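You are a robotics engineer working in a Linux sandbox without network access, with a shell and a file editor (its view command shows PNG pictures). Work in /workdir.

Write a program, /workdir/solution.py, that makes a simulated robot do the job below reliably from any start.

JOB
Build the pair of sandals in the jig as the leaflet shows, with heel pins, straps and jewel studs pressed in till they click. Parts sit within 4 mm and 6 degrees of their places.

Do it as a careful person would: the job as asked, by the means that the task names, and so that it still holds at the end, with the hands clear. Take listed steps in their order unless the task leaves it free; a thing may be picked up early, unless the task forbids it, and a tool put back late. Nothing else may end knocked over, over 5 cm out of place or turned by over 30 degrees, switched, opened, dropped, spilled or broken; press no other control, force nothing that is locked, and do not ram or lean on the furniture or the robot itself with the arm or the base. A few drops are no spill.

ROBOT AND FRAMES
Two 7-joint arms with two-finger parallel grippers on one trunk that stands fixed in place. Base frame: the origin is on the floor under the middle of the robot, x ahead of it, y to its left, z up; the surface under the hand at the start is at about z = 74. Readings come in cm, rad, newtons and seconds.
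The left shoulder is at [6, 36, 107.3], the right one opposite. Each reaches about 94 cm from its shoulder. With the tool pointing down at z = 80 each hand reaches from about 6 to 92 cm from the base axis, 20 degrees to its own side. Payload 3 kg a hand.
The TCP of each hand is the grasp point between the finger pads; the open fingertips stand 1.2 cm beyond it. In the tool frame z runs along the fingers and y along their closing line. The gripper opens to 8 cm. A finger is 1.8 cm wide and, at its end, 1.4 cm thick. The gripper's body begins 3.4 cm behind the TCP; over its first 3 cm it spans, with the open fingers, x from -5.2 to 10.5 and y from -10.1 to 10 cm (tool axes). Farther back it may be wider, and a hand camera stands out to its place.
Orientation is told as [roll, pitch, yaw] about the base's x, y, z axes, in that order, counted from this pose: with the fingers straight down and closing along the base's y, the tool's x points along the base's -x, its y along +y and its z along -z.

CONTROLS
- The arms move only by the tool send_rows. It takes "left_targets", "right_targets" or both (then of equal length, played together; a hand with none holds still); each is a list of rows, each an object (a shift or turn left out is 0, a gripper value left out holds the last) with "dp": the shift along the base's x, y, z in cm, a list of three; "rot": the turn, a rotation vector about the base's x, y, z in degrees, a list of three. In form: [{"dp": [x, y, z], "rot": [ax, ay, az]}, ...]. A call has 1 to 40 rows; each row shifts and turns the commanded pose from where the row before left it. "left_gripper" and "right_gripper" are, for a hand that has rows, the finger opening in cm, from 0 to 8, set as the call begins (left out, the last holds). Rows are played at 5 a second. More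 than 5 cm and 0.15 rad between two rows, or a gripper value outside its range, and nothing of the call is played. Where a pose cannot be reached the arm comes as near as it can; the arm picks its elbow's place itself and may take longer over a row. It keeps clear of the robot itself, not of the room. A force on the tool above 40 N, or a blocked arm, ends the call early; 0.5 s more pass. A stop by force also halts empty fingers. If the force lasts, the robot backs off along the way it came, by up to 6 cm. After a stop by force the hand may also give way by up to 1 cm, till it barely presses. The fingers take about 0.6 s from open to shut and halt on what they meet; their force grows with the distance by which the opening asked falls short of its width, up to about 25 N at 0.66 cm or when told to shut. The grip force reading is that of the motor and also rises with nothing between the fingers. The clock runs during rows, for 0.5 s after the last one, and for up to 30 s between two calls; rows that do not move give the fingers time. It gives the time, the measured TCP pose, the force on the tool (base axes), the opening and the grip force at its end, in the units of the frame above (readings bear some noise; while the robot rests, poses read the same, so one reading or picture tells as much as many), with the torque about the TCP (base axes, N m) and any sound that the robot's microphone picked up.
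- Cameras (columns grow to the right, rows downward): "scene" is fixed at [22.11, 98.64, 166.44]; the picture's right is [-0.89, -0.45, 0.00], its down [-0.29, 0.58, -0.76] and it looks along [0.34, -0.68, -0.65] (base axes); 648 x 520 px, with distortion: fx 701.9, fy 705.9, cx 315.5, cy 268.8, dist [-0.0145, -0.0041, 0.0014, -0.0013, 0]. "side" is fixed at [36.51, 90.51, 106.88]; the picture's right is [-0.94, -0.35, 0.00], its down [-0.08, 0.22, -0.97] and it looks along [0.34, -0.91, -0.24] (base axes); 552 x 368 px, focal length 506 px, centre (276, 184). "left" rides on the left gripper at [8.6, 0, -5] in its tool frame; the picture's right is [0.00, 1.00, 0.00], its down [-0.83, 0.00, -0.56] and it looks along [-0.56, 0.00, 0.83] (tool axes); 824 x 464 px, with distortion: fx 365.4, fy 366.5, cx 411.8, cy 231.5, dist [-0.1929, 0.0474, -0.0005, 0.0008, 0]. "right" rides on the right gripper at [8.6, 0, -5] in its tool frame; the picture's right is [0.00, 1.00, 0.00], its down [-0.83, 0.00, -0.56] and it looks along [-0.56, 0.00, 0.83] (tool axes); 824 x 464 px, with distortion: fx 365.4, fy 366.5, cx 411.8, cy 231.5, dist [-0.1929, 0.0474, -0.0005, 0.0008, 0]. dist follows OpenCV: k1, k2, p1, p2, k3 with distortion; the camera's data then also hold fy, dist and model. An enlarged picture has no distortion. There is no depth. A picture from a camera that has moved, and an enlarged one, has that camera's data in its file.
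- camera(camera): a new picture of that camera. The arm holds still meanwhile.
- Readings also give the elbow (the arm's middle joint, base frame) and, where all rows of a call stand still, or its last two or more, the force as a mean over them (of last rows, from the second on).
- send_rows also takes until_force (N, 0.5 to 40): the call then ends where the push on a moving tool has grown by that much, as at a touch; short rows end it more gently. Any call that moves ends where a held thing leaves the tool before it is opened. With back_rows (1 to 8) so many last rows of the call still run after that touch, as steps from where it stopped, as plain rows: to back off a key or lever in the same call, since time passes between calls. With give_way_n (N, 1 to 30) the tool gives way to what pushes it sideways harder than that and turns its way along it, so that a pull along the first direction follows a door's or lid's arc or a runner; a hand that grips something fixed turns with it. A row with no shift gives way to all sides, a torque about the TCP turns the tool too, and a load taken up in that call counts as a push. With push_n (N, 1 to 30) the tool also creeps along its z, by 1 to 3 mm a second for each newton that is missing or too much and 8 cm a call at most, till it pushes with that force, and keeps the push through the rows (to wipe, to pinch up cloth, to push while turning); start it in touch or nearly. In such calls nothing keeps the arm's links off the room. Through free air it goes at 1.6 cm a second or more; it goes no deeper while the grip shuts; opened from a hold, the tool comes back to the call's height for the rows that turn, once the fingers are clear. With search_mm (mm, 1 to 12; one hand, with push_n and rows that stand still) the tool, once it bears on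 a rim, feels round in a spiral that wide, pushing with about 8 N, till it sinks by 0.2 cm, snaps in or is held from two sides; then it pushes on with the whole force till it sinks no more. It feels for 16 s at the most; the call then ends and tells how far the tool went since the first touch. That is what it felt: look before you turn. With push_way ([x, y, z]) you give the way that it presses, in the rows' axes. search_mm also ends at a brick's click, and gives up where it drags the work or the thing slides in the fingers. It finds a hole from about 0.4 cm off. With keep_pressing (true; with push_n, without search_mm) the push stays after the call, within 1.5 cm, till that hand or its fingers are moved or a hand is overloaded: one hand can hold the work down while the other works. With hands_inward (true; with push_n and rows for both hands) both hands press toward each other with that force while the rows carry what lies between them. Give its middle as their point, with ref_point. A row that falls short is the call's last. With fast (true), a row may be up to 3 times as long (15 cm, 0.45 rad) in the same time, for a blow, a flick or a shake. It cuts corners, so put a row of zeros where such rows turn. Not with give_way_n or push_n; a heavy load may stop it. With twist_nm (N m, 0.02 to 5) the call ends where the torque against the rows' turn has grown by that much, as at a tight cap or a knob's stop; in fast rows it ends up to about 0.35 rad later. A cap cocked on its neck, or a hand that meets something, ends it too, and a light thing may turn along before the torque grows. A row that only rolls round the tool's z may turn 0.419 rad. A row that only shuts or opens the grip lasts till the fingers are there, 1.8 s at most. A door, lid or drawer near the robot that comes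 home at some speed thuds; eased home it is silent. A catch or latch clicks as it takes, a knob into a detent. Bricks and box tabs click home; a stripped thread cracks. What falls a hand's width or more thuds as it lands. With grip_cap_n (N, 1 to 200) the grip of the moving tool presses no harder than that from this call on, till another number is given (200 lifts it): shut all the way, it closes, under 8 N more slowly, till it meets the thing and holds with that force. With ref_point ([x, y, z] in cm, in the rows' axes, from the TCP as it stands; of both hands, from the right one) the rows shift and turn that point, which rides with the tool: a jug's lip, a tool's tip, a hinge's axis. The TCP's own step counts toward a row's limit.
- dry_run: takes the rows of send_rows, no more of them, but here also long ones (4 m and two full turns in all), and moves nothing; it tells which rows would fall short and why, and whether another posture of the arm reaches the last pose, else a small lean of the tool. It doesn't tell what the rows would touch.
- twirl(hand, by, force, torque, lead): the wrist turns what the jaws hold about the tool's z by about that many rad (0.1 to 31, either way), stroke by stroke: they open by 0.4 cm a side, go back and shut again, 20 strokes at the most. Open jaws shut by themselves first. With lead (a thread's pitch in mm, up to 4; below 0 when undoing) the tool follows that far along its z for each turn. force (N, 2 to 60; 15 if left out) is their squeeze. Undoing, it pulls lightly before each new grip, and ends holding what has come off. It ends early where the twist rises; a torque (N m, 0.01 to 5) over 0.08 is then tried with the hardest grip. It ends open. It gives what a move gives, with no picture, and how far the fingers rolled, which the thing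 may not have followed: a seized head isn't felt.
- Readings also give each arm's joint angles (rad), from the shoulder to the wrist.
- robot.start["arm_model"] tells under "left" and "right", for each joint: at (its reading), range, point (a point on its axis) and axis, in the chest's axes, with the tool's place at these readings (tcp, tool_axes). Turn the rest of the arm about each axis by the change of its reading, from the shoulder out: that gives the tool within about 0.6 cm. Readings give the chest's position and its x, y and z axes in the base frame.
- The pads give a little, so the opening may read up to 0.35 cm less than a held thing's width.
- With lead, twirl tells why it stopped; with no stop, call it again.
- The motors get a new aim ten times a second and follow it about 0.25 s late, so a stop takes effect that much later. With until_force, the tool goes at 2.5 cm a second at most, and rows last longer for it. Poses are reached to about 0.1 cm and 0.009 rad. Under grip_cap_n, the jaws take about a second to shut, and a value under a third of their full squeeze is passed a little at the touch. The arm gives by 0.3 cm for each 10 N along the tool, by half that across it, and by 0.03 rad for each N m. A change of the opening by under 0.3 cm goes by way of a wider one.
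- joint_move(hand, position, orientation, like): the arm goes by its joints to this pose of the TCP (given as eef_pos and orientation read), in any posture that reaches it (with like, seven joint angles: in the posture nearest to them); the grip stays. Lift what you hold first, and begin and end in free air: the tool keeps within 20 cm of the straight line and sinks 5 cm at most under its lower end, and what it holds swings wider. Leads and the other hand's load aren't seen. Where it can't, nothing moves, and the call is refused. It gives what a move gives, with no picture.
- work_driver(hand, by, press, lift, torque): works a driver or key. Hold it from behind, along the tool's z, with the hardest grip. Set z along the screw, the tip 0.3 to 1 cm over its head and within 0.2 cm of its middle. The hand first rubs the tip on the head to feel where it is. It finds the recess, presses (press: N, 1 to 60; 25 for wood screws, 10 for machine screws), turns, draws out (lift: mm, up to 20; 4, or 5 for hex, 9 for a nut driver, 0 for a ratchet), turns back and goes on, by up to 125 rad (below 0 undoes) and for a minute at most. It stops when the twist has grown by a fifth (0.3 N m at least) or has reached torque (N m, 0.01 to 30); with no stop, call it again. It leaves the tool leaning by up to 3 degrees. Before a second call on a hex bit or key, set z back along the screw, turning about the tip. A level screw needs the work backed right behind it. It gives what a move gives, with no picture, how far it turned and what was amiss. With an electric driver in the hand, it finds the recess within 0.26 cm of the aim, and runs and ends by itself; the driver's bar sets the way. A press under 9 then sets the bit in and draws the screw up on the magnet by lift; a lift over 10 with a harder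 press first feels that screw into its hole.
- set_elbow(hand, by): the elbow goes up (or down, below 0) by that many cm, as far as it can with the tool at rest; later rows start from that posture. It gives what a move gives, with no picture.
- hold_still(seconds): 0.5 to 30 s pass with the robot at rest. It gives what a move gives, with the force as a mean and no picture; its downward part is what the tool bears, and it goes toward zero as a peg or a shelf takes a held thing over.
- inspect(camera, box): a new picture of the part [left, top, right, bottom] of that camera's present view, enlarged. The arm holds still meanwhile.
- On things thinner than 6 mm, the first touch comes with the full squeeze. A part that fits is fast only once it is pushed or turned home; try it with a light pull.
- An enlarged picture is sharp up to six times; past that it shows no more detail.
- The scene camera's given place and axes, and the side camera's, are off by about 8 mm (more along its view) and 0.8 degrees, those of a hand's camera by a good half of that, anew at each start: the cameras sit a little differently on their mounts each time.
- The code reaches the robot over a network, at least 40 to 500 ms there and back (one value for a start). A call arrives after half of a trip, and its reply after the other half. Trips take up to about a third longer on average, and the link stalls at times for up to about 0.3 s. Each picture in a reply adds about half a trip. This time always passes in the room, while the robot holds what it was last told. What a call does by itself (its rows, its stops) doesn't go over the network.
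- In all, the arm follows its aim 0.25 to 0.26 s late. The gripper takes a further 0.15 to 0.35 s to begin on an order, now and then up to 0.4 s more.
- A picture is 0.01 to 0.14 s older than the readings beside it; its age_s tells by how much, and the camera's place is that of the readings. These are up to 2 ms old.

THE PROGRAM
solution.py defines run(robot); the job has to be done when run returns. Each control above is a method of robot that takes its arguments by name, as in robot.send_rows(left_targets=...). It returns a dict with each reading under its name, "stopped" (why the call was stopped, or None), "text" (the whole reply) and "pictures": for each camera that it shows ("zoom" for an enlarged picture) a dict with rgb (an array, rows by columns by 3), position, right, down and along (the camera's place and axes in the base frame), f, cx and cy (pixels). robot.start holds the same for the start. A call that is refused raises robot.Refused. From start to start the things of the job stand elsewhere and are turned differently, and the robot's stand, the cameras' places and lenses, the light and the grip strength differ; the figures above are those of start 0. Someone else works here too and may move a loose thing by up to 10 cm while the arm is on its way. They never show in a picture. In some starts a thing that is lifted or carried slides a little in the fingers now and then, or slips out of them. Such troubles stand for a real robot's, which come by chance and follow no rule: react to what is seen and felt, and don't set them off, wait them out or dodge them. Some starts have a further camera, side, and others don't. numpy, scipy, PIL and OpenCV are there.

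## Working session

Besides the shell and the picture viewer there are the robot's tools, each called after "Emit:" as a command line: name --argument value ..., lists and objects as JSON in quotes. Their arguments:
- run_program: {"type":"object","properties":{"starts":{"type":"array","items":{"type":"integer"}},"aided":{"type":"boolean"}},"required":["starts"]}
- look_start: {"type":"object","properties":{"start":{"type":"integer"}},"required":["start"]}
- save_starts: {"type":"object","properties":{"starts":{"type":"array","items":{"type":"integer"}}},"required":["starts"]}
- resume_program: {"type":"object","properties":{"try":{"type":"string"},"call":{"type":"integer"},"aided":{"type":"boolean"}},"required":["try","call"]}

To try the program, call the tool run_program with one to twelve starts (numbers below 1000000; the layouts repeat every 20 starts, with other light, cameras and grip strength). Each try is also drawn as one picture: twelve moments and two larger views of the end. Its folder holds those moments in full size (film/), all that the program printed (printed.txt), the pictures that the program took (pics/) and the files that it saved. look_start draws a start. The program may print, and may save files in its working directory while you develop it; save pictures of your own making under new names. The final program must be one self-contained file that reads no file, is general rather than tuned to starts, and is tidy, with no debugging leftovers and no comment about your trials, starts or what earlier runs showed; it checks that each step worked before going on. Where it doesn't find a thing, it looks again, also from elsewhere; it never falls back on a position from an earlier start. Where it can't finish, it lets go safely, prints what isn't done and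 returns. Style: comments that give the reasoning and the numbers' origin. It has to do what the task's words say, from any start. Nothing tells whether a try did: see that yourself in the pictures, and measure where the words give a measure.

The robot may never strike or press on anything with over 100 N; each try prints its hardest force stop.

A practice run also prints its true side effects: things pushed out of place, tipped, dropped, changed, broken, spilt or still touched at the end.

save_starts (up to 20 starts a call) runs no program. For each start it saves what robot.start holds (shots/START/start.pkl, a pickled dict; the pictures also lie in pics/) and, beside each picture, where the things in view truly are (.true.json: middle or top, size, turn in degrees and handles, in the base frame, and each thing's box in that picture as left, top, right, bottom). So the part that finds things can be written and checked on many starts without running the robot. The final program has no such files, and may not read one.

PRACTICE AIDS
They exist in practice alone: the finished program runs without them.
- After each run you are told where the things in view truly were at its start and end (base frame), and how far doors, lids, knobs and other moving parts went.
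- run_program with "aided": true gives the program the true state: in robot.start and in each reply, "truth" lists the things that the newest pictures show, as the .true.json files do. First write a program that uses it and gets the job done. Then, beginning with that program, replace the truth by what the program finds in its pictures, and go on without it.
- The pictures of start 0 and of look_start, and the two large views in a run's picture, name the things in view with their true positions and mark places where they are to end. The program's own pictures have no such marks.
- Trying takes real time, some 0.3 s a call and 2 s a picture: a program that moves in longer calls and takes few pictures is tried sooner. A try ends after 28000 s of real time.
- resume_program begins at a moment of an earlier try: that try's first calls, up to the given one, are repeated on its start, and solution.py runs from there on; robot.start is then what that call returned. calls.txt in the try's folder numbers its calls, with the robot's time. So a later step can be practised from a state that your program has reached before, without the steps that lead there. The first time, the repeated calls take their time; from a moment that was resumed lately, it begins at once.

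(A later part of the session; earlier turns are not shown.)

```bash
cd /workdir && cat src/e_arm.py
```

```text
# ---------------------------------------------------------------- the hand's bulk

# Gripper body, the box on its back, the camera with its stalk, and the wrist.
BODY = [box(-2.1, 2.1, -10.2, 10.2, -10, -3.4), box(-5.2, -2.1, -1.7, 1.7, -8, -4.4),
        box(6.8, 10.6, -1.5, 1.5, -7.5, -3.2), box(2.1, 8, -1.5, 1.5, -11, -7), lathe(0, 0, [(5, -21), (5, -10)], 8)]
# The same as a few balls (x, y, z, radius), to keep the two hands apart. The last holds the wrist's links.
BALLS = np.array([[0, 0, -1, 4], [0, 6, -5, 6], [0, -6, -5, 6], [8.6, 0, -6, 4], [0, 0, -13, 7], [0, 0, -22, 13]])


def skin_of(solids, spacing):
    shape = Shape(solids, step=spacing)
    points = np.vstack([shape.hull, shape.edge, scatter(shape.triangles, 0.8 * spacing)[0]])
    return points[np.unique(np.floor(points / spacing * 1.5), axis=0, return_index=True)[1]]


PAD, BACKING, SHAFT = finger_solids(0)[:3]
PAD_POINTS = skin_of([np.concatenate([PAD[:, :2], BACKING[:, 2:]], axis=1)], 0.33)
SHAFT_POINTS, BODY_POINTS, BODY_DETAIL = skin_of([SHAFT], 0.55), skin_of(BODY, 1.6), skin_of(BODY[:4], 0.6)


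def placed(poses, points):
    """These points, given in each of many poses' own frames, in the outer frame."""
    return points @ poses[:, :3, :3].transpose(0, 2, 1) + poses[:, None, :3, 3]


def headroom(ground, tools, openings, margin=0.0):
    """By how much each pose keeps the hand above the ground, with things taken as wider by a margin.

    The pads may come within 0.04 cm of what is under them; the coarser points of the rest need more room.
    Where that alone rules a pose out, finer points decide.
    """
    def room(tools, points, wider, above):
        spots = (placed(np.float32(some), np.float32(points)) for some in np.array_split(tools, 1 + len(tools) // 200))
        return np.concatenate([(s[..., 2] - ground.at(s, wider + margin)).min(axis=1) for s in spots]) - above

    fingers = np.full(len(tools), np.inf)
    for side in (1, -1):
        moved = tools.copy()
        moved[:, :3, 3] += side * np.broadcast_to(openings, len(tools))[:, None] / 2 * tools[:, :3, 1]
        for points, above in ((PAD_POINTS, 0.04), (SHAFT_POINTS, 0.1 + margin / 2)):
            fingers = np.minimum(fingers, room(moved, points * [1, side, 1], 0.1, above))
    body = room(tools, BODY_POINTS, 0.6, 0.3 + margin)
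    close = np.nonzero((body < 0) & (fingers > -0.5))[0]
    close = close[room(tools[close], BODY_POINTS, 0.1, 0.15 + margin) > 0]
    body[close] = room(tools[close], BODY_DETAIL, 0.25, 0.15 + margin)
    return np.minimum(fingers, body)


def hands_gap(tools, other):
    """The gap between a hand in each of these poses and the other hand."""
    distances = np.linalg.norm(placed(tools, BALLS[:, :3])[:, :, None] - apply(other, BALLS[:, :3]), axis=-1)
    return (distances - BALLS[:, 3:] - BALLS[:, 3]).min(axis=(1, 2))


def divided(start, path, shift, degrees):
    """The poses along a path, at most so many cm and degrees apart."""
    poses = []
    for a, b in zip([start] + path, path):
        count = max(np.linalg.norm(b[:3, 3] - a[:3, 3]) / shift, np.degrees(np.linalg.norm(turn_between(a, b))) / degrees)
        poses += [blend(a, b, (i + 1) / np.ceil(count)) for i in range(int(np.ceil(count))) if count > 1e-4]
    return poses


def viewpoint(target, distance, heading, slant):
    """The tool's pose that has its camera look at a point, toward a heading and so far off the vertical.

    The point is kept 10 degrees above the picture's middle, well away from the fingers.
    """
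    rotation = turn(Z, heading) @ turn(Y, 24 - slant) @ TOOL_DOWN
    sight = turn(Z, heading) @ turn(Y, -slant) @ -Z
    return pose(target - distance * sight - rotation @ CAMERA[:3, 3], rotation)


# ---------------------------------------------------------------- the arms

class Trouble(Exception):
    """A step didn't go as it should."""


class Dropped(Trouble):
    def __init__(self, arm):
        super().__init__(f"the {arm.load.part.name} slipped out of the {arm.hand} hand")
        self.arm = arm


# What a hand holds: the part, its pose in the tool's frame, and the width between the pads.
Load = collections.namedtuple("Load", "part at width")


class Link:
    """The robot and its latest readings."""

    def __init__(self, robot):
        self.robot, self.readings, self.heard = robot, robot.start, ""

    def play(self, rows, rest=1, **options):
        """Plays each hand's rows together, then some still ones, as the arms follow 0.25 s late."""
        count = max(len(own) for own in rows.values()) + rest
        for first in range(0, count, 40):
            padded = {hand + "_targets": (own + [{}] * (count - len(own)))[first:first + 40] for hand, own in rows.items()}
            self.readings = self.robot.send_rows(**padded, **options)
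            self.heard += self.readings["text"]
            if self.readings["stopped"]:
                break
        return self.readings["stopped"]


class Arm:
    """One arm with its hand and camera. Poses are told in the bench's frame."""

    def __init__(self, link, hand, base):
        start = link.robot.start
        self.link, self.hand, self.base = link, hand, base
        self.mount, self.cast = np.eye(4), np.zeros(3)      # how its camera differs from the told one, and in colour
        self.lens = {key: start["pictures"][hand][key] for key in ("f", "fy", "cx", "cy", "dist")}
        self.size = np.array(start["pictures"][hand]["rgb"].shape[1::-1])
        self.offsets, self.pictured = [], None
        self.eye = View(start["pictures"][hand])
        self.note(self.eye)
        self.load = None
        model, chest = start["arm_model"][hand], pose(start["chest position"], np.transpose(start["chest axes"]))
        self.home, self.limits = np.array(model["at"]), np.array(model["range"]).T
        self.limits[0, 3] = max(self.limits[0, 3], 0.5)       # the elbow is straight at about 0.47 rad
        self.pivots, self.axes = apply(chest, model["point"]), unit(model["axis"]) @ chest[:3, :3].T
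        self.end = chest @ pose(model["tcp"], np.transpose(model["tool_axes"]))

    def read(self, name):
        return np.array(self.link.readings[f"{self.hand}_{name}"])

    def reading(self):
        return pose(self.read("eef_pos"), Rotation.from_euler("xyz", self.read("orientation")).as_matrix() @ TOOL_DOWN)

    def note(self, view):
        """The pictures' poses, on which all measuring rests, differ a little from the arm's own readings."""
        self.pictured = self.reading()
        self.offsets.append(twist_between(self.pictured, view.told @ inverse(CAMERA), self.pictured[:3, 3]))

    def tool(self):
        """The tool's pose. The readings bear some noise; a picture taken since the last move has none."""
        reading = self.reading()
        offset = self.offsets[-1] if np.allclose(reading, self.pictured) else np.median(self.offsets[-15:], axis=0)
        return inverse(self.base) @ twisted(reading, offset, reading[:3, 3])

    def fingers(self):
        return apply(self.tool(), mesh(finger_solids(self.read("opening"))))

    def triangles(self):
        return np.concatenate([self.fingers(), apply(self.tool(), mesh(BODY))])

    def look(self, points=None, margin=1.0):
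        """A picture, enlarged round these points if there are any."""
        if points is None:
            picture = self.link.robot.camera(camera=self.hand)["pictures"][self.hand]
        else:
            picture = self.link.robot.inspect(camera=self.hand, box=self.frame(points, margin))["pictures"]["zoom"]
        view = View(picture, self.hand, self.mount, self.cast)
        self.note(view)
        view.pose = inverse(self.base) @ view.pose
        view.screens = view.local(self.fingers())
        return view

    def would_see(self, tool, points, blockers):
        """The share of these points that the camera would see from a pose of the tool."""
        self.eye.pose = tool @ CAMERA
        return 1 - self.eye.hides(points, blockers).mean()

    def frame(self, points, margin):
        """The box in the camera's own picture that holds these points; it is no smaller than stays sharp."""
        local = apply(inverse(self.tool() @ CAMERA @ self.mount), points)
        flat = np.clip(local[:, :2] / np.maximum(local[:, 2:], 1), -1.2, 1.2)
        square, (k1, k2, *_) = (flat ** 2).sum(axis=1, keepdims=True), self.lens["dist"]
        pixels = flat * (1 + k1 * square + k2 * square ** 2) * self.lens["f"] + [self.lens["cx"], self.lens["cy"]]
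        half = np.ptp(pixels, axis=0) / 2 + margin * self.lens["f"] / max(np.median(local[:, 2]), 5)
        half = self.size * np.clip((half / self.size).max(), 1 / 12, 1 / 2)
        middle = np.clip((pixels.min(axis=0) + pixels.max(axis=0)) / 2, half, self.size - half)
        return [int(value) for value in np.r_[middle - half, middle + half]]

    def forward(self, joints):
        """For rows of joint angles: the tool's poses, and the joints' points and axes, in the base frame."""
        rotation, shift = np.tile(np.eye(3), (len(joints), 1, 1)), np.zeros((len(joints), 3))
        pivots, axes = [], []
        for pivot, axis, change in zip(self.pivots, self.axes, (joints - self.home).T):
            pivots.append(rotation @ pivot + shift)
            axes.append(rotation @ axis)
            rotation = rotation @ Rotation.from_rotvec(np.outer(change, axis)).as_matrix()
            shift = pivots[-1] - rotation @ pivot
        tools = np.tile(np.eye(4), (len(joints), 1, 1))
        tools[:, :3, :3], tools[:, :3, 3] = rotation @ self.end[:3, :3], rotation @ self.end[:3, 3] + shift
        return tools, np.stack(pivots, axis=1), np.stack(axes, axis=1)

    def may_reach(self, tools):
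        """Whether the stretched arm, 71.9 cm to the wrist, is long enough. The wrist is 20.7 cm behind the TCP and 8.8 aside."""
        goals = self.base @ tools
        span = goals[:, :3, 3] - 20.7 * goals[:, :3, 2] - self.pivots[0]
        return np.hypot(dots(span, goals[:, :3, 2]), np.linalg.norm(np.cross(span, goals[:, :3, 2]), axis=1) - 8.8) < 71.6

    def postures(self, tools):
        """Joint angles for many poses (damped least squares from the start's posture), and which are reached."""
        goals, (low, high) = self.base @ tools, self.limits
        joints = np.tile(self.home, (len(goals), 1))
        stiffness = np.array([1, 1, 0.5, 1, 0.7, 1, 3])     # the last joint is to do the turning about the tool
        for step in range(16):
            reached, pivots, axes = self.forward(joints)
            errors = np.c_[(goals - reached)[:, :3, 3] / 30,
                           Rotation.from_matrix(goals[:, :3, :3] @ reached[:, :3, :3].transpose(0, 2, 1)).as_rotvec()]
            slopes = np.concatenate([np.cross(axes, reached[:, None, :3, 3] - pivots) / 30, axes], axis=2) * stiffness[:, None]
            normal = slopes.transpose(0, 2, 1) @ slopes + np.eye(6) * (0.1 if step < 5 else 0.002)
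            change = (slopes @ np.linalg.solve(normal, errors[..., None]))[..., 0] * stiffness
            change[:, :6] *= np.minimum(1, 0.5 / np.maximum(np.abs(change[:, :6]).max(axis=1, keepdims=True), 1e-9))
            joints = joints + change
            joints[:, :6] = np.clip(joints[:, :6], low[:6], high[:6])
        middle = (low[6] + high[6]) / 2
        joints[:, 6] = (joints[:, 6] - middle + np.pi) % (2 * np.pi) + middle - np.pi
        return joints, np.abs(errors).max(axis=1) < 0.005

    def wrist_room(self, joints, ground):
        """By how much the wrist and the forearm clear the ground; they come low behind a leaning hand.

        They are taken as balls of 5.7 cm: three along the wrist's axis, where the forearm bulges out, and two further up.
        """
        _, pivots, axes = self.forward(joints)
        wrist, across, up = pivots[:, 5], axes[:, 5], unit(pivots[:, 3] - pivots[:, 5])
        balls = apply(inverse(self.base), np.stack([wrist + a * across + b * up for a, b in (
            (-1, 0), (3, 0), (7, 0), (6, 10), (2, 20))], axis=1))
        return (balls[..., 2] - np.maximum(ground.at(balls, 3.5) + 5.7, ground.at(balls, 6) + 4)).min(axis=1)

    def solve(self, tools, ground):
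        """Joint angles for many poses, and each one's strain.

        The strain grows as a joint nears its limit or the hand crosses to the other side. It is infinite
        where the pose is out of reach, or the wrist would come within 0.7 cm of something.
        """
        joints, reached = np.tile(self.home, (len(tools), 1)), self.may_reach(tools)
        if reached.any():
            joints[reached], reached[reached.copy()] = self.postures(tools[reached])
        spare = np.minimum(joints - self.limits[0], self.limits[1] - joints)
        strain = 8 * (np.maximum(0.5 - spare, 0) ** 2).sum(axis=1) + 0.3 * joints[:, 4] ** 2
        strain += (np.maximum(-SIDE[self.hand] * (self.base @ tools)[:, 1, 3], 0) / 25) ** 2
        room = self.wrist_room(joints, ground)
        strain += 0.12 * np.maximum(4 - room, 0) ** 2
        return joints, np.where(reached & (spare.min(axis=1) > 0.08) & (room > 0.7), strain, np.inf)

    def rows(self, poses):
        """Rows that lead from the present pose through these."""
        turned = self.base[:3, :3]
        return [{"dp": (turned @ (b - a)[:3, 3]).tolist(), "rot": np.degrees(turned @ turn_between(a, b)).tolist()}
                for a, b in zip([self.tool()] + poses, poses)]

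    def can_follow(self, path):
        return "every row is in reach" in self.link.robot.dry_run(**{self.hand + "_targets": self.rows(path)})["text"]

    def follow(self, path, shift=4.5, opening=None, **options):
        """Moves along a path, so many cm a row; tells why it was stopped, if it was."""
        if opening is not None:
            options[self.hand + "_gripper"] = float(np.clip(opening, 0, 8))
        stopped = self.link.play({self.hand: self.rows(divided(self.tool(), path, shift, 8))}, **options)
        if self.load and self.read("opening") < self.load.width / 2 - 0.1:
            raise Dropped(self)
        return stopped

    def move(self, path, shift=4.5, opening=None, **options):
        """The same through free air, where the hand has to arrive."""
        stopped = self.follow(path, shift, opening, **options)
        if stopped or self.misses(path[-1]) > 0.6:
            raise Trouble(f"the {self.hand} hand didn't arrive ({stopped or 'out of reach'})")

    def misses(self, goal):
        """How far the hand is from a pose; a turn counts by its effect 8 cm away."""
        here = self.tool()
        return max(np.linalg.norm((goal - here)[:3, 3]), 8 * np.linalg.norm(turn_between(here, goal)))

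    def settle(self, goal):
        """Takes out what a move leaves of an error, up to 0.1 cm and 0.009 rad. The joints stick over less."""
        for _ in range(3):
            here = self.tool()
            if np.linalg.norm((goal - here)[:3, 3]) > 0.07 or np.linalg.norm(turn_between(here, goal)) > 0.009:
                self.follow([goal])

    def route(self, goal, ground, other=None, start=None):
        """The lowest clear way to a pose: up, across and down, and round the leaflet or the other hand.

        The hand turns as it would if the joints moved evenly, so that none of them runs into its limit.
        """
        here = self.tool() if start is None else start
        joints = self.postures(np.array([here, goal]))[0]
        turns = [here] + [inverse(self.base) @ t for t in self.forward(np.linspace(*joints, 4)[1:3])[0]] + [goal]
        if np.abs(joints[1] - joints[0])[4:].max() < 1.5:
            turns = [here, goal]
        for height, limit in itertools.product((0, 8, 11, 14, 18, 22, 27), (99, 22)):
            lifted = [shifted(end, Z * max(height - end[2, 3], 0)) for end in (here, goal)]
            ends = [end[:3, 3] - X * max(end[0, 3] - limit, 0) for end in lifted]
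            across = [pose(p, t[:3, :3]) for p, t in zip(np.linspace(*ends, len(turns)), turns)]
            poses = np.array([lifted[0]] + divided(lifted[0], across + lifted[1:], 1.5, 6))
            room = min(headroom(ground, poses, opening, 1.2).min() for opening in (2, 8))
            if self.load:
                points = placed(poses, apply(self.load.at, self.load.part.shape.points[::3]))
                room = min(room, (points[..., 2] - ground.at(points, 2.5)).min())
            if room > 1.2 and (other is None or hands_gap(np.r_[poses, [goal]], other).min() > 1.5):
                if self.wrist_room(self.postures(poses[::2])[0], ground).min() > 1.5:
                    return [lifted[0]] + across + [lifted[1], goal]
        return None
```

```bash
cd /workdir && cat src/f_plan.py src/g_cell.py
```

```text
# ---------------------------------------------------------------- ways to hold a part

def on_arch(x, height, y=0):
    return np.array([x, y, arch_height(x) + height])


def plate_pinches(side, thickness, inset):
    middle = thickness / 2
    return [(on_arch(1.7, middle), Y, 5.57 - 2 * inset, 0), (on_arch(0.2, middle), Y, 5.54 - 2 * inset, 0.5),
            (on_arch(6.2, middle, 0.52 * side), turn(Z, 4 * side) @ Y, 5.4 - 2 * inset, 2.5)] + [
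        (on_arch(x, middle, y * side), Z, thickness, 2) for x, y in ((-2.1, 0), (13.8, 3.1), (13.8, -3.1))]


def strap_pinches(name):
    arch, band = ARCH[name], BAND[name]
    shoulders = [((0, side * (y - 0.1), z), X, band, 1.2) for y, z in (arch[:4] + arch[1:] - [0, 0.15]) / 2 for side in (1, -1)]
    legs = [((band / 2 - 0.5, side * (arch[1, 0] - 0.15), arch[1, 1]), Y, 0.3, 2) for side in (1, -1)]
    return [((0, 0, arch[1, 1]), Y, 2 * arch[1, 0], 0), ((0, 0, arch[-1, 1] - 0.13), X, band, 0.5),
            ((band / 2 - 0.5, 0, arch[-1, 1] - 0.13), Z, 0.25, 1.5)] + shoulders + legs


def rim_pinches(outline, z, cost):
    """Across a roundish outline at any heading; friction holds it best where the two contacts lie most nearly opposite."""
    pinches = []
    for axis in (turn(Z, heading) @ X for heading in (0, 22, 45, 68, 90, 112, 135, 158)):
        extent = outline @ axis[:2]
        a, b = (outline[np.abs(extent - end) < 0.02].mean(axis=0) for end in (extent.min(), extent.max()))
        pinches.append(((*(a + b) / 2, z), axis, np.ptp(extent), cost + angle(b - a, axis[:2]) / 15))
    return pinches


def peg_pinches(z, cost):
    """Across both pegs, or on one of them from any side."""
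    return [((0, 0, z), X, 3.0, cost)] + [((x, 0, z + 0.1), turn(Z, side * heading) @ Y, 0.6, cost + 1.5)
                                          for x, side in ((-1.2, 1), (1.2, -1)) for heading in (-50, -25, 0, 25, 50)]


# Pairs of faces or edges that lie opposite each other: the point between them, the closing line, the
# width, and a cost that is higher where the hold is less sure.
PINCHES = {
    "heel tip": rim_pinches(heel_outline(1, 1), 0.36, 0.4) + peg_pinches(1.25, 0) + [((0, 1.15, 0.3), Z, 0.6, 2)],
    "heel": rim_pinches(heel_outline(1.18, 1.42), 3.3, 0) + peg_pinches(3.9, 1) + [
        ((0, 0, 0.9), Y, 4.0, 2), ((0, 1.2, 1.7), Z, 3.4, 2)],
    "left sole": plate_pinches(1, 0.6, 0), "right sole": plate_pinches(-1, 0.6, 0),
    "left footbed": plate_pinches(1, 0.5, 0.05), "right footbed": plate_pinches(-1, 0.5, 0.05),
    "shank": [(on_arch(x, 0.08), Y, 1.5, cost) for x, cost in ((1.8, 0), (0, 0.3), (-1.3, 0.8), (3.3, 0.8), (4.9, 1), (7.2, 1.2))] + [
        (on_arch(x, 0.08, y), axis, 0.16, 1.2) for x, axis in ((-0.8, Z), (4.9, turn(Y, 32) @ Z), (7.2, turn(Y, 32) @ Z))
        for y in (-0.2, 0.2)],
    "pin": [((0, 0, 0.16), Y, 3.38, 0), ((0, 0, -1.9), Y, 0.5, 0.8), ((0, 0, -3.2), Y, 0.5, 1.2), ((1.2, 0, 0.21), Z, 0.42, 1.2)],
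    "tall strap": strap_pinches("tall strap"), "low strap": strap_pinches("low strap"),
    "stud": [((0, 0, 0.3), Y, 2.0, 0), ((0, 0, -0.35), Y, 0.44, 1.5), ((0, 0, 0.22), Z, 1.61, 2)],
}
# Where the hand can't be set square to any pinch, it may be skewed by 13 or 26 degrees, which rubber pads still hold.
SKEWS = [turn(turn(Y, way) @ X, degrees) for degrees, ways in ((13, 4), (26, 8)) for way in np.arange(ways) * 360 / ways]
# Where on the pad a pinch may lie (tool x, z), with its cost: the grooves cross at z = 0.38, the pad ends at 1.25.
PAD_SPOTS = ((0, 0.38, 0), (0, 0.75, 0.1), (0, 0.95, 0.25), (0, 1.1, 0.55), (0.5, 0.9, 0.7), (-0.5, 0.9, 0.7))
# Left between a pad and the part on the way in: a few times the error of the part's measured place, or less where
# there is no room. The hand comes in along its fingers for the last few cm.
GAP, TIGHT, RUN_IN = 0.5, 0.22, 2.5

Hold = collections.namedtuple("Hold", "cost arm number grip width opening tool joints square")
Plan = collections.namedtuple("Plan", "cost pick put meeting")


def inside(solids, points, margin):
    """Which points lie in one of these convex solids, or within a margin of it."""
    hit = np.zeros(points.shape[:-1], bool)
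    for solid in solids:
        corners = solid.reshape(-1, 3)
        near = np.ones_like(hit)
        for values, low, high in zip(np.moveaxis(points, -1, 0), corners.min(axis=0), corners.max(axis=0)):
            near &= (values > low - margin) & (values < high + margin)
        if near.any():
            planes = ConvexHull(corners).equations
            hit[near] |= (points[near] @ planes[:, :3].T + planes[:, 3]).max(axis=1) < margin
    return hit


def clashes(points, widths):
    """For a part's points in many tool frames: whether it is in the way of the hand, shut on it or coming in open."""
    beyond = np.where([False, True, False], np.abs(points) - widths[:, None, None] / 2, points)
    which, near = np.nonzero((np.abs(beyond[..., 0]) < 1.3) & (beyond[..., 1] > 0) & (beyond[..., 2] < 1.5))
    beyond, gaps = beyond[which, near], np.minimum(GAP, 4 - widths[which, None] / 2)
    hit = inside([PAD, BACKING, SHAFT], beyond - 0.1 * Y, 0)
    hit |= inside([PAD, BACKING, SHAFT], beyond - gaps * Y + np.multiply.outer([0, 1, RUN_IN], Z)[:, None], 0.15).any(axis=0)
    return inside(BODY, points, 0.25).any(axis=1) | (np.bincount(which[hit], minlength=len(points)) > 0)


class Grips:
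    """All the ways to hold one kind of part: each pinch from every side from which the hand gets at it.

    A skewed grip may turn the part square to the pads as they close, so each is kept with that outcome too.
    """

    def __init__(self, name, skewed=False):
        self.shape, found = SHAPES[name], []
        sample = np.float32(self.shape.points[::1 + len(self.shape.points) // 600])
        for point, axis, width, cost in PINCHES[name]:
            first = -Z if abs(axis[2]) < 0.5 else unit(np.cross(axis, Y))
            flips = (1, -1) if self.shape.symmetry == 1 or point[1] or axis[2] else (1,)       # else a spin does the same
            turns = np.repeat(np.arange(0, 360, 10 if skewed else 9), len(flips))
            sides = np.array([pose(point, turn(axis, degrees) @ np.c_[np.cross(flip * axis, first), flip * axis, first])
                              for degrees, flip in zip(turns, itertools.cycle(flips))])
            for skew, (x, z, extra) in itertools.product(SKEWS if skewed else [np.eye(3)], PAD_SPOTS[2 * skewed:]):
                squares, tools = sides @ pose((-x, 0, -z)), sides @ pose(rotation=skew) @ pose((-x, 0, -z))
                points, widths = placed(np.float32(np.linalg.inv(tools)), sample), np.full(len(tools), width)
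                if skewed:      # the pads meet whatever of the part stands out farthest between them
                    between = (np.abs(points[..., 0]) < 0.88) & (np.abs(points[..., 1]) < width / 2 + 0.9) & (np.abs(points[..., 2] - 0.38) < 0.87)
                    low, high = (way * np.where(between, way * points[..., 1], 0).max(axis=1) for way in (-1, 1))
                    widths, middles = np.maximum(high - low, width), (low + high)[:, None] / 2
                    points[..., 1] -= middles
                    tools[:, :3, 3] += middles * tools[:, :3, 1]
                costs = cost + extra + 0.15 * (turns % 90 > 0) + angle(skew[1], Y) / 15
                found += itertools.compress(zip(tools, widths, costs, squares), ~clashes(points, widths) & (widths < 7.5))
        self.tools, self.widths, self.costs, self.squares = (np.array(column) for column in zip(*found))

    def only(self, load):
        """Just the grip that a hand really has on its load."""
        other = copy.copy(self)
        other.tools = other.squares = inverse(load.at)[None]
        other.widths, other.costs = np.array([load.width]), np.zeros(1)
        return other

    def holds(self, at, ground, arms, lifts=(0,), among=None, upright=1.0):
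        """For each arm and grip, the cheapest way to have the hand on a part in this pose.

        The part may be held up to a lift above that pose. A leaning hand costs more, by the factor
        upright, and so does a tight spot.
        """
        if self.shape.symmetry == ROUND:       # so that one of the spins has the closing line level
            at = at @ pose(rotation=turn(Z, np.degrees(np.arctan2(at[2, 1], at[2, 0])) * (abs(at[2, 2]) < 0.999)))
        among = np.arange(len(self.tools)) if among is None else among
        parts = np.array([at @ spin for spin in spins(self.shape, 30 if abs(at[2, 2]) > 0.95 else 15)])
        tools, numbers = (parts[:, None] @ self.tools[among]).reshape(-1, 4, 4), np.tile(among, len(parts))
        lean, roll = angle(tools[:, :3, 2], -Z), np.abs(90 - angle(tools[:, :3, 1], Z))
        costs = upright * ((lean / 45) ** 2 + (roll / 25) ** 2)
        room = np.where((lean < 70) & (roll < 50) & np.any([arm.may_reach(tools) for arm in arms], axis=0), np.inf, -np.inf)
        for gap, back in ((TIGHT, 0), (0, 0), (TIGHT, RUN_IN / 2), (TIGHT, RUN_IN)):
            left = room >= -max(lifts)
            tools, numbers, costs = tools[left], numbers[left], costs[left]
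            room = np.minimum(room[left], headroom(ground, tools @ pose(-back * Z), self.widths[numbers] + 2 * gap))
        lift = np.r_[lifts, 0][np.searchsorted(lifts, -room)]
        tools, numbers, costs, lift = (column[room >= -max(lifts)] for column in (tools, numbers, costs, lift))
        tools[:, 2, 3] += lift
        wide = np.minimum(self.widths[numbers] + 2 * GAP, 8)
        tight = np.minimum(headroom(ground, tools, wide, 0.2), headroom(ground, tools @ pose(-1.5 * Z), wide, 0.2)) < -0.01
        openings = np.where(tight, self.widths[numbers] + 2 * TIGHT, wide)
        costs += 0.8 * tight + 0.3 * (headroom(ground, tools, wide, 1.2) < -0.01) + 0.5 * (lift - lifts[0]) / max(*lifts, 0.1)
        result = {}
        for arm in arms if len(tools) else []:
            joints, strain = arm.solve(tools, ground)
            total = costs + strain
            for i in np.argsort(-total):
                if np.isfinite(total[i]):
                    n = numbers[i]
                    result[arm, n] = Hold(total[i], arm, n, self.tools[n], self.widths[n], openings[i], tools[i], joints[i],
                                          self.squares[n])
        return result

    def cheapest(self, holds, arm, most):
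        """An arm's cheapest holds; of grips that differ only in the spot on the pad, two are enough."""
        kept = []
        for hold in sorted((h for h in holds.values() if h.arm is arm), key=lambda h: h.cost + self.costs[h.number]):
            alike = [k for k in kept if np.allclose(k.grip[:3, :3], hold.grip[:3, :3]) and np.abs(k.grip - hold.grip).max() < 0.8]
            kept += [hold] * (len(alike) < 2)
            if len(kept) == most:
                break
        return kept

    def plans(self, picks, puts):
        """Plans in which one hand does it all; the less its wrist has to turn, the better."""
        return [Plan(self.costs[pick.number] + pick.cost + put.cost + 0.1 * abs(pick.joints[6] - put.joints[6])
                     + 0.05 * abs(pick.joints[6] - pick.arm.read("joint angles")[6]), pick, put, None)
                for key, pick in picks.items() for put in [puts.get(key)] if put]

    def handovers(self, picks, puts, giver, taker, ground):
        """Plans in which one hand picks the part up and the other takes it over in the air."""
        takes = [(put, spin @ put.grip) for put in self.cheapest(puts, taker, 24) for spin in spins(self.shape, 45)]
        pairs = [(self.costs[pick.number] + pick.cost + self.costs[put.number] + put.cost
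                  + (1 + pick.grip[:3, 2] @ grip[:3, 2]) / 2, pick, put._replace(grip=grip))
                 for pick in self.cheapest(picks, giver, 60) for put, grip in takes]
        plans = []
        for cost, pick, put in sorted(pairs, key=lambda pair: pair[0]):
            if len(plans) < 8 and hands_fit(pick, put):
                strain, meeting = best_meeting(pick, put, ground)
                plans += [Plan(cost + strain, pick, put, meeting)] * bool(np.isfinite(strain))
        return plans


grips_of = functools.lru_cache(None)(Grips)


def hands_fit(one, other):
    """Whether two hands can be on one part at once, open and come away."""
    relative = inverse(one.grip) @ other.grip
    if one.grip[:3, 2] @ other.grip[:3, 2] > 0.2 or inside(BODY, apply(relative, BODY_POINTS), 1.5).any():
        return False
    finger = np.r_[PAD_POINTS, SHAFT_POINTS]
    for own, others in ((0, GAP), (0, 0), (GAP, 0)):
        fingers = apply(relative, np.vstack([(finger + (other.width / 2 + others) * Y) * [1, side, 1] for side in (1, -1)]))
        solids = finger_solids(one.width + 2 * own)
        for away in (np.zeros(3), 1.5 * (Z if own else -relative[:3, 2])):
            if inside(solids, fingers + away, 0.25).any() or inside(BODY, fingers + away, 0.8).any():
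                return False
    return not inside(solids, apply(relative, BODY_POINTS), 0.8).any()


def best_meeting(one, other, ground):
    """The part's pose, low over the free strip before the jig, that strains the two arms least."""
    turns = Rotation.random(700, random_state=0).as_matrix()
    meetings = np.array([pose((-7, 0, height), rotation) for rotation in turns for height in (13, 19)])
    strain = 0.03 * meetings[:, 2, 3]
    for hold in (one, other):       # each hand comes from its own side, and not from below
        along = (meetings @ hold.grip)[:, :3, 2]
        fine = (along[:, 2] < 0.25) & (along[:, 1] * SIDE[hold.arm.hand] < 0.2) & (along[:, 0] > -0.4)
        meetings, strain = meetings[fine], strain[fine]
    for hold in (one, other) * (len(meetings) > 0):
        tools = meetings @ hold.grip
        strain = strain + hold.arm.solve(tools, ground)[1] + 0.5 * (1 + tools[:, 2, 2])
        strain[np.minimum(headroom(ground, tools, 8, 1.5), headroom(ground, tools @ pose(-10 * Z), 8, 1.5)) < 1] = np.inf
    return min(zip(strain, meetings), key=lambda found: found[0], default=(np.inf, None))


# ---------------------------------------------------------------- where the parts belong

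Step = collections.namedtuple("Step", "name support offset entry guide lifts")
# The leaflet's order. offset: the part's place on its support. entry: how far above it the two first touch.
# guide: how much deeper it has to go to be surely in its holes. lifts: from how high it may be let go, where the
# fingers can't go all the way.
STEPS = [
    Step("heel tip", None, (0, 0, 0), 0.3, 0.2, (0, 0.1, 0.18)),
    Step("heel", "heel tip", (0, 0, 0.6), 1.2, 0.9, (0,)),
    Step("{} sole", "heel", (0, 0, 3.4), 1.03, 0.7, (0, 0.2)),
    Step("shank", "{} sole", (0, 0, 0.4), 0.63, 0.3, (0.2, 0.3, 0.4)),
    Step("{} footbed", "{} sole", (0, 0, 0.6), 0.45, 0.25, (0, 0.1, 0.2)),
    Step("pin", "{} footbed", (0, 0, 0.5), 4.73, 2.0, (0, 0.5, 1, 2, 2.8)),
    Step("tall strap", "{} footbed", (SLOTS["tall strap"][0], 0, -3.5), 0.92, 0.4, (0, 0.2)),
    Step("low strap", "{} footbed", (SLOTS["low strap"][0], 0, -3.5), 0.92, 0.4, (0, 0.2)),
    Step("stud", "tall strap", (0, 0, 4.6), 0.58, 0.2, (0, 0.1)),
]
SNAPS = ("pin", "tall strap", "low strap", "stud")


class Seat:
    """The place of one part in one sandal, and the part that has been put there."""

    def __init__(self, step, side, seats):
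        self.name, self.side, self.step, self.part = step.name.format(side), side, step, None
        self.jig = pose()       # how the nest looks shifted from close by
        self.support = next((s for s in seats if s.side == side and s.name == str(step.support).format(side)), None)
        self.nominal = (self.support.nominal if self.support else pose((0, NEST * SIDE[side], JIG_TOP))) @ pose(step.offset)

    def __str__(self):
        return f"{self.name} of the {self.side} sandal"

    def pose(self):
        """Level and at its own height, but shifted and turned with its support as that really lies."""
        if not self.support:
            return self.jig @ self.nominal
        x, y, _ = apply(self.support.part.at, self.step.offset)
        heading = twin(self.support.part.shape, self.support.part.at, self.nominal)[:, 0]
        if self.name.endswith("sole"):         # the toe goes between the jig's stops, 13 cm ahead
            heading = (13, self.nominal[1, 3] - y)
        return pose((x, y, self.nominal[2, 3]), turn(Z, np.degrees(np.arctan2(heading[1], heading[0]))))


# ---------------------------------------------------------------- laying a part aside

STRIP = [(x, y) for x in (-9, -13) for y in (17, 24, 31, 38, 10, -17)]      # bare table before the left rack
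BARE_TABLE, TABLE_EDGE = Ground([]), -20
SPARE = 3       # cm kept free round a part that is laid there, for the fingers that will fetch it


def table_stances(part):
    """How a part may be laid down, with a cost: as nearly upright as it will rest, or as it lies now."""
    resting = STANCES[part.name][0 if stable(part.shape, -Z) else 1:]
    best = max(resting, key=lambda stance: stance[2, 2])
    same = max(resting, key=lambda stance: max((spin[:3, :3] @ stance[2]) @ part.at[2, :3] for spin in spins(part.shape)))
    return [(0, best)] + [(3, same)] * (same is not best)


def lying(shape, stance, heading, x, y):
    """The pose of a part that rests on the table in a stance, with its middle over a spot."""
    rotation = turn(Z, heading) @ stance
    middle = rotation @ shape.centre
    return pose((x - middle[0], y - middle[1], -(shape.hull @ rotation[2]).min()), rotation)


def table_holds(part, grips, ground, arm, among=None):
    """For each of these grips, the cheapest way for an arm to lay a part on the bare table.

    It is best laid with its toe end, or a pin with its point, away from the robot, as it will be fetched.
    """
    result = {}
    for (extra, stance), heading in itertools.product(table_stances(part), range(-150, 181, 30)):
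        for number, (x, y) in enumerate(STRIP):
            at = lying(part.shape, stance, heading, x, y * SIDE[arm.hand])
            points = apply(at, part.shape.points)
            if points[:, 0].min() > TABLE_EDGE + 2 and ground.at(points, SPARE).max() == 0:
                ahead = -at[:3, 2] if part.shape.symmetry == ROUND else at[:3, 0]
                cost = extra + 0.4 * (1 - ahead[0]) * (1 + 2 * (part.name == "pin")) + 0.02 * number
                for key, hold in grips.holds(at, ground, [arm], (0, 0.1, 0.25), among).items():
                    if key not in result or hold.cost + cost < result[key].cost:
                        result[key] = hold._replace(cost=hold.cost + cost)
                break
    return result


# ---------------------------------------------------------------- getting about and looking

# Where the left camera looks for an overview (x, y, heading, slant); the right one mirrors it. Every spot
# that a hand can reach is seen from the front and from a side, with about 13 pixels to a cm.
SURVEY = np.array([(-3, 14, 0, 15), (-3, 38, 0, 15), (15, 38, 0, 18), (12, 14, 0, 18), (24, 14, 0, 25), (33, 31, 0, 33),
                   (30, 27, -70, 30), (10, 4, -90, 30), (6, 32, -90, 24), (6, 36, 90, 24), (32, 33, 60, 30)])
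AREA = np.array([(-20, -48), (47, 48)])


class Cell:
    """The two arms at the bench: how they get about, and how they find the parts."""

    def __init__(self, robot):
        pictures = robot.start["pictures"]
        base, _ = find_bench([View(pictures[name]) for name in ("left", "right", "scene")], 74)
        self.link, self.bench = Link(robot), Bench()
        self.arms = [Arm(self.link, hand, base) for hand in HANDS]
        self.surveys = 0
        self.lost = []      # spots near which a part has gone missing

    def other(self, arm):
        return self.arms[arm is self.arms[0]]

    def resting(self, *without):
        return self.bench.others(*without, *(arm.load.part for arm in self.arms if arm.load))

    def loose(self):
        return [part for part in self.resting() if not part.fitted]

    def ground(self, *without):
        return self.bench.bare.bearing(self.resting(*without))

    def go(self, arm, goal, opening=None):
        """Takes a hand to a pose; the other one makes room first if it is idle and in the way."""
        other, ground = self.other(arm), self.ground()
        crossing = SIDE[arm.hand] * (goal[1, 3] - other.tool()[1, 3]) < 0
        path = arm.route(goal, ground, other.tool())
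        if (crossing or not path) and not other.load:
            self.park(other)
            path = arm.route(goal, ground, other.tool())
        if not path:
            raise Trouble(f"there is no clear way for the {arm.hand} hand")
        arm.move(path, opening=opening)

    def park(self, arm):
        """Out to the side, before the shoulder and well above the table."""
        goal = pose(apply(inverse(arm.base), (44, 44 * SIDE[arm.hand], 98)), TOOL_DOWN)
        if arm.misses(goal) > 1:
            arm.move(arm.route(goal, self.ground()) or [shifted(arm.tool(), 10 * Z), goal])

    def rise(self, arm, back=0.0):
        """Takes an empty hand back along its fingers, then up till they can open or shut freely."""
        away, ground = arm.tool() @ pose(-back * Z), self.ground()
        room = min(headroom(ground, away[None], opening, 0.3)[0] for opening in (0, 3, 6, 8))
        arm.move([away, shifted(away, Z * np.clip(1.5 - room, 1.5 * bool(back), 12))], 1.2)

    def survey(self):
        """Both hands take pictures of the whole bench at once; each survey does so from other stops."""
        views, ground = [], self.ground()
        for arm in self.arms * (self.surveys > 0):
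            self.park(arm)
        for x, y, heading, slant in SURVEY + np.array([(0, 0, 0, 0), (-4, 4, 25, 5), (3, 2, -25, -4)])[self.surveys % 3]:
            rows = {}
            for arm in self.arms:
                goal = viewpoint(np.array([x, y * SIDE[arm.hand], 0]), 28.5, heading * SIDE[arm.hand], slant)
                path = np.isfinite(arm.solve(goal[None], ground)[1][0]) and arm.route(goal, ground)
                if path:
                    rows[arm.hand] = arm.rows(divided(arm.tool(), path, 4.5, 8))
            if rows:
                self.link.play(rows, rest=2, **{hand + "_gripper": 8 for hand in rows})
                views += [arm.look() for arm in self.arms if arm.hand in rows]
        self.surveys += 1
        return views

    def calibrate(self, views):
        """Ties each arm's readings and camera to the bench; each arm has its own small errors."""
        for arm in self.arms:
            own = [view for view in views if view.hand == arm.hand]
            arm.base, arm.mount, score = calibrate(own, arm.base, arm.mount, (1.6, 1.2, 0.8, 0.5, 0.3, 0.2, 0.12))
            if score < 0.5:
                raise Trouble("the jig and the racks aren't where they seemed to be")
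            arm.cast = np.median([view.off_colour() for view in own], axis=0)
            for view in own:
                view.pose, view.cast = inverse(arm.base) @ view.pose, arm.cast
        self.bench.find_leaflet(views)

    def take_vantage(self, arm, points, blockers, eyes, distances, slants):
        """Takes a camera to where it sees most of some points, and from another side than these eyes do."""
        target, other, ground = (points.min(axis=0) + points.max(axis=0)) / 2, self.other(arm), self.ground()
        points = points[::max(1, len(points) // 60)]
        spots = np.array(list(itertools.product(distances, range(-140, 141, 20), slants)))
        tools = np.array([viewpoint(target, *spot) for spot in spots])
        joints, strain = arm.solve(tools, ground)
        free = (headroom(ground, tools, 8, 1.5) > 1.5) & (strain < 1.5) & ((hands_gap(tools, other.tool()) > 2.5) | (not other.load))
        if free.any():
            cost = 0.2 * strain + 0.06 * np.abs(joints - arm.read("joint angles")).max(axis=1) + 0.3 * spots[:, 0] / distances[0]
            tools, cost, blockers = tools[free], cost[free], np.concatenate(blockers)
            seen = np.array([arm.would_see(tool, points, blockers) for tool in tools])
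            sights = target - (tools @ CAMERA)[:, :3, 3]
            fresh = np.min([np.full(len(tools), 60.0)] + [angle(sights, target - eye) for eye in eyes], axis=0)
            for tool in tools[np.argsort(cost - seen / max(seen.max(), 0.01) * np.sin(np.radians(fresh)))[:6]]:
                if arm.route(tool, ground, other.tool() if other.load else None):
                    return self.go(arm, tool, 8)
        raise Trouble(f"the {arm.hand} camera can't get a view")

    def look_round(self, points, count, margin, without=(), views=()):
        """Adds enlarged pictures of some points from so many new sides."""
        middle, views = points.mean(axis=0), list(views)
        arm = min(self.arms, key=lambda a: np.linalg.norm(a.tool()[:2, 3] - middle[:2]) - 2 * SIDE[a.hand] * apply(a.base, middle)[1])
        distance = max(17, 1.7 * np.linalg.norm(points - middle, axis=1).max())
        for _ in range(count):
            self.take_vantage(arm, points + 0.1 * Z, self.bench.blockers(self.resting(*without), middle),
                              [view.pose[:3, 3] for view in views], (distance, distance + 8), (15, 30, 45))
            views.append(arm.look(points, margin))
        return views

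    def examine(self, part):
        """Reads a part anew from close by. If it isn't there, it counts as missing."""
        views = self.look_round(part.points(), 2, 2.5, [part])
        reading = self.bench.read_again(part, views, thorough=True)
        if reading.score < CLEAR:
            views = self.look_round(part.points(), 1, 3.5, [part], views)
            reading = self.bench.read_again(part, views, thorough=True)
        if reading.score > SEEN:
            part.adopt(reading)
            part.examined = True
            return
        self.bench.parts.remove(part)
        self.bench.phantoms.append(part)
        if not self.search_close(views, part.centre()):
            self.lost.append(part.centre())

    def search_close(self, views, spot):
        """Searches close pictures for the missing parts, and tells whether they showed any."""
        count = len(self.bench.parts)
        reach = 5 + max(SHAPES[name].radius for name in self.bench.missing())
        self.bench.search(views, spot[:2] - reach, spot[:2] + reach)
        for part in self.bench.parts[count:]:
            part.examined = True
        return len(self.bench.parts) > count

    def take_stock(self, views, low, high):
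        """Strikes out the loose parts that these pictures don't bear out, then finds the missing ones.

        Whatever is unclear gets a look from close by.
        """
        for part in self.loose():
            if (low < part.centre()[:2]).all() and (part.centre()[:2] < high).all():
                reading = self.bench.judge(part.name, part.at, views, self.resting(part), self.ground(part))
                if len(reading.views) > 1 and (reading.score < 0.4 or apart(part.shape, part.at, reading.at) > 0.8):
                    self.bench.parts.remove(part)
        doubts, visited = self.bench.search(views, low, high), []
        for part in self.loose():
            if part.score < CLEAR and not part.examined:
                self.examine(part)
        for doubt in doubts:
            fresh = all(np.linalg.norm(doubt.centre() - spot) > 4 for spot in visited)
            if doubt.name in self.bench.missing() and fresh and len(visited) < 4 and doubt.score > 0.15:
                visited.append(doubt.centre())
                self.search_close(self.look_round(doubt.points(), 3, 3.5), doubt.centre())

    def find_lost(self):
        """Someone may have moved a part by up to 10 cm, and one that falls rolls about as far."""
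        while self.lost:
            spot = self.lost.pop()
            if self.bench.missing():
                around = np.r_[ring(circle(*spot[:2], 12, 12), 0), ring(circle(*spot[:2], 6, 6), 0)]
                around[:, 2] = np.minimum(self.bench.bare.at(around, 0), 6) + 0.5
                reach = 13 + max(SHAPES[name].radius for name in self.bench.missing())
                self.take_stock(self.look_round(around, 4, 3), spot[:2] - reach, spot[:2] + reach)
```

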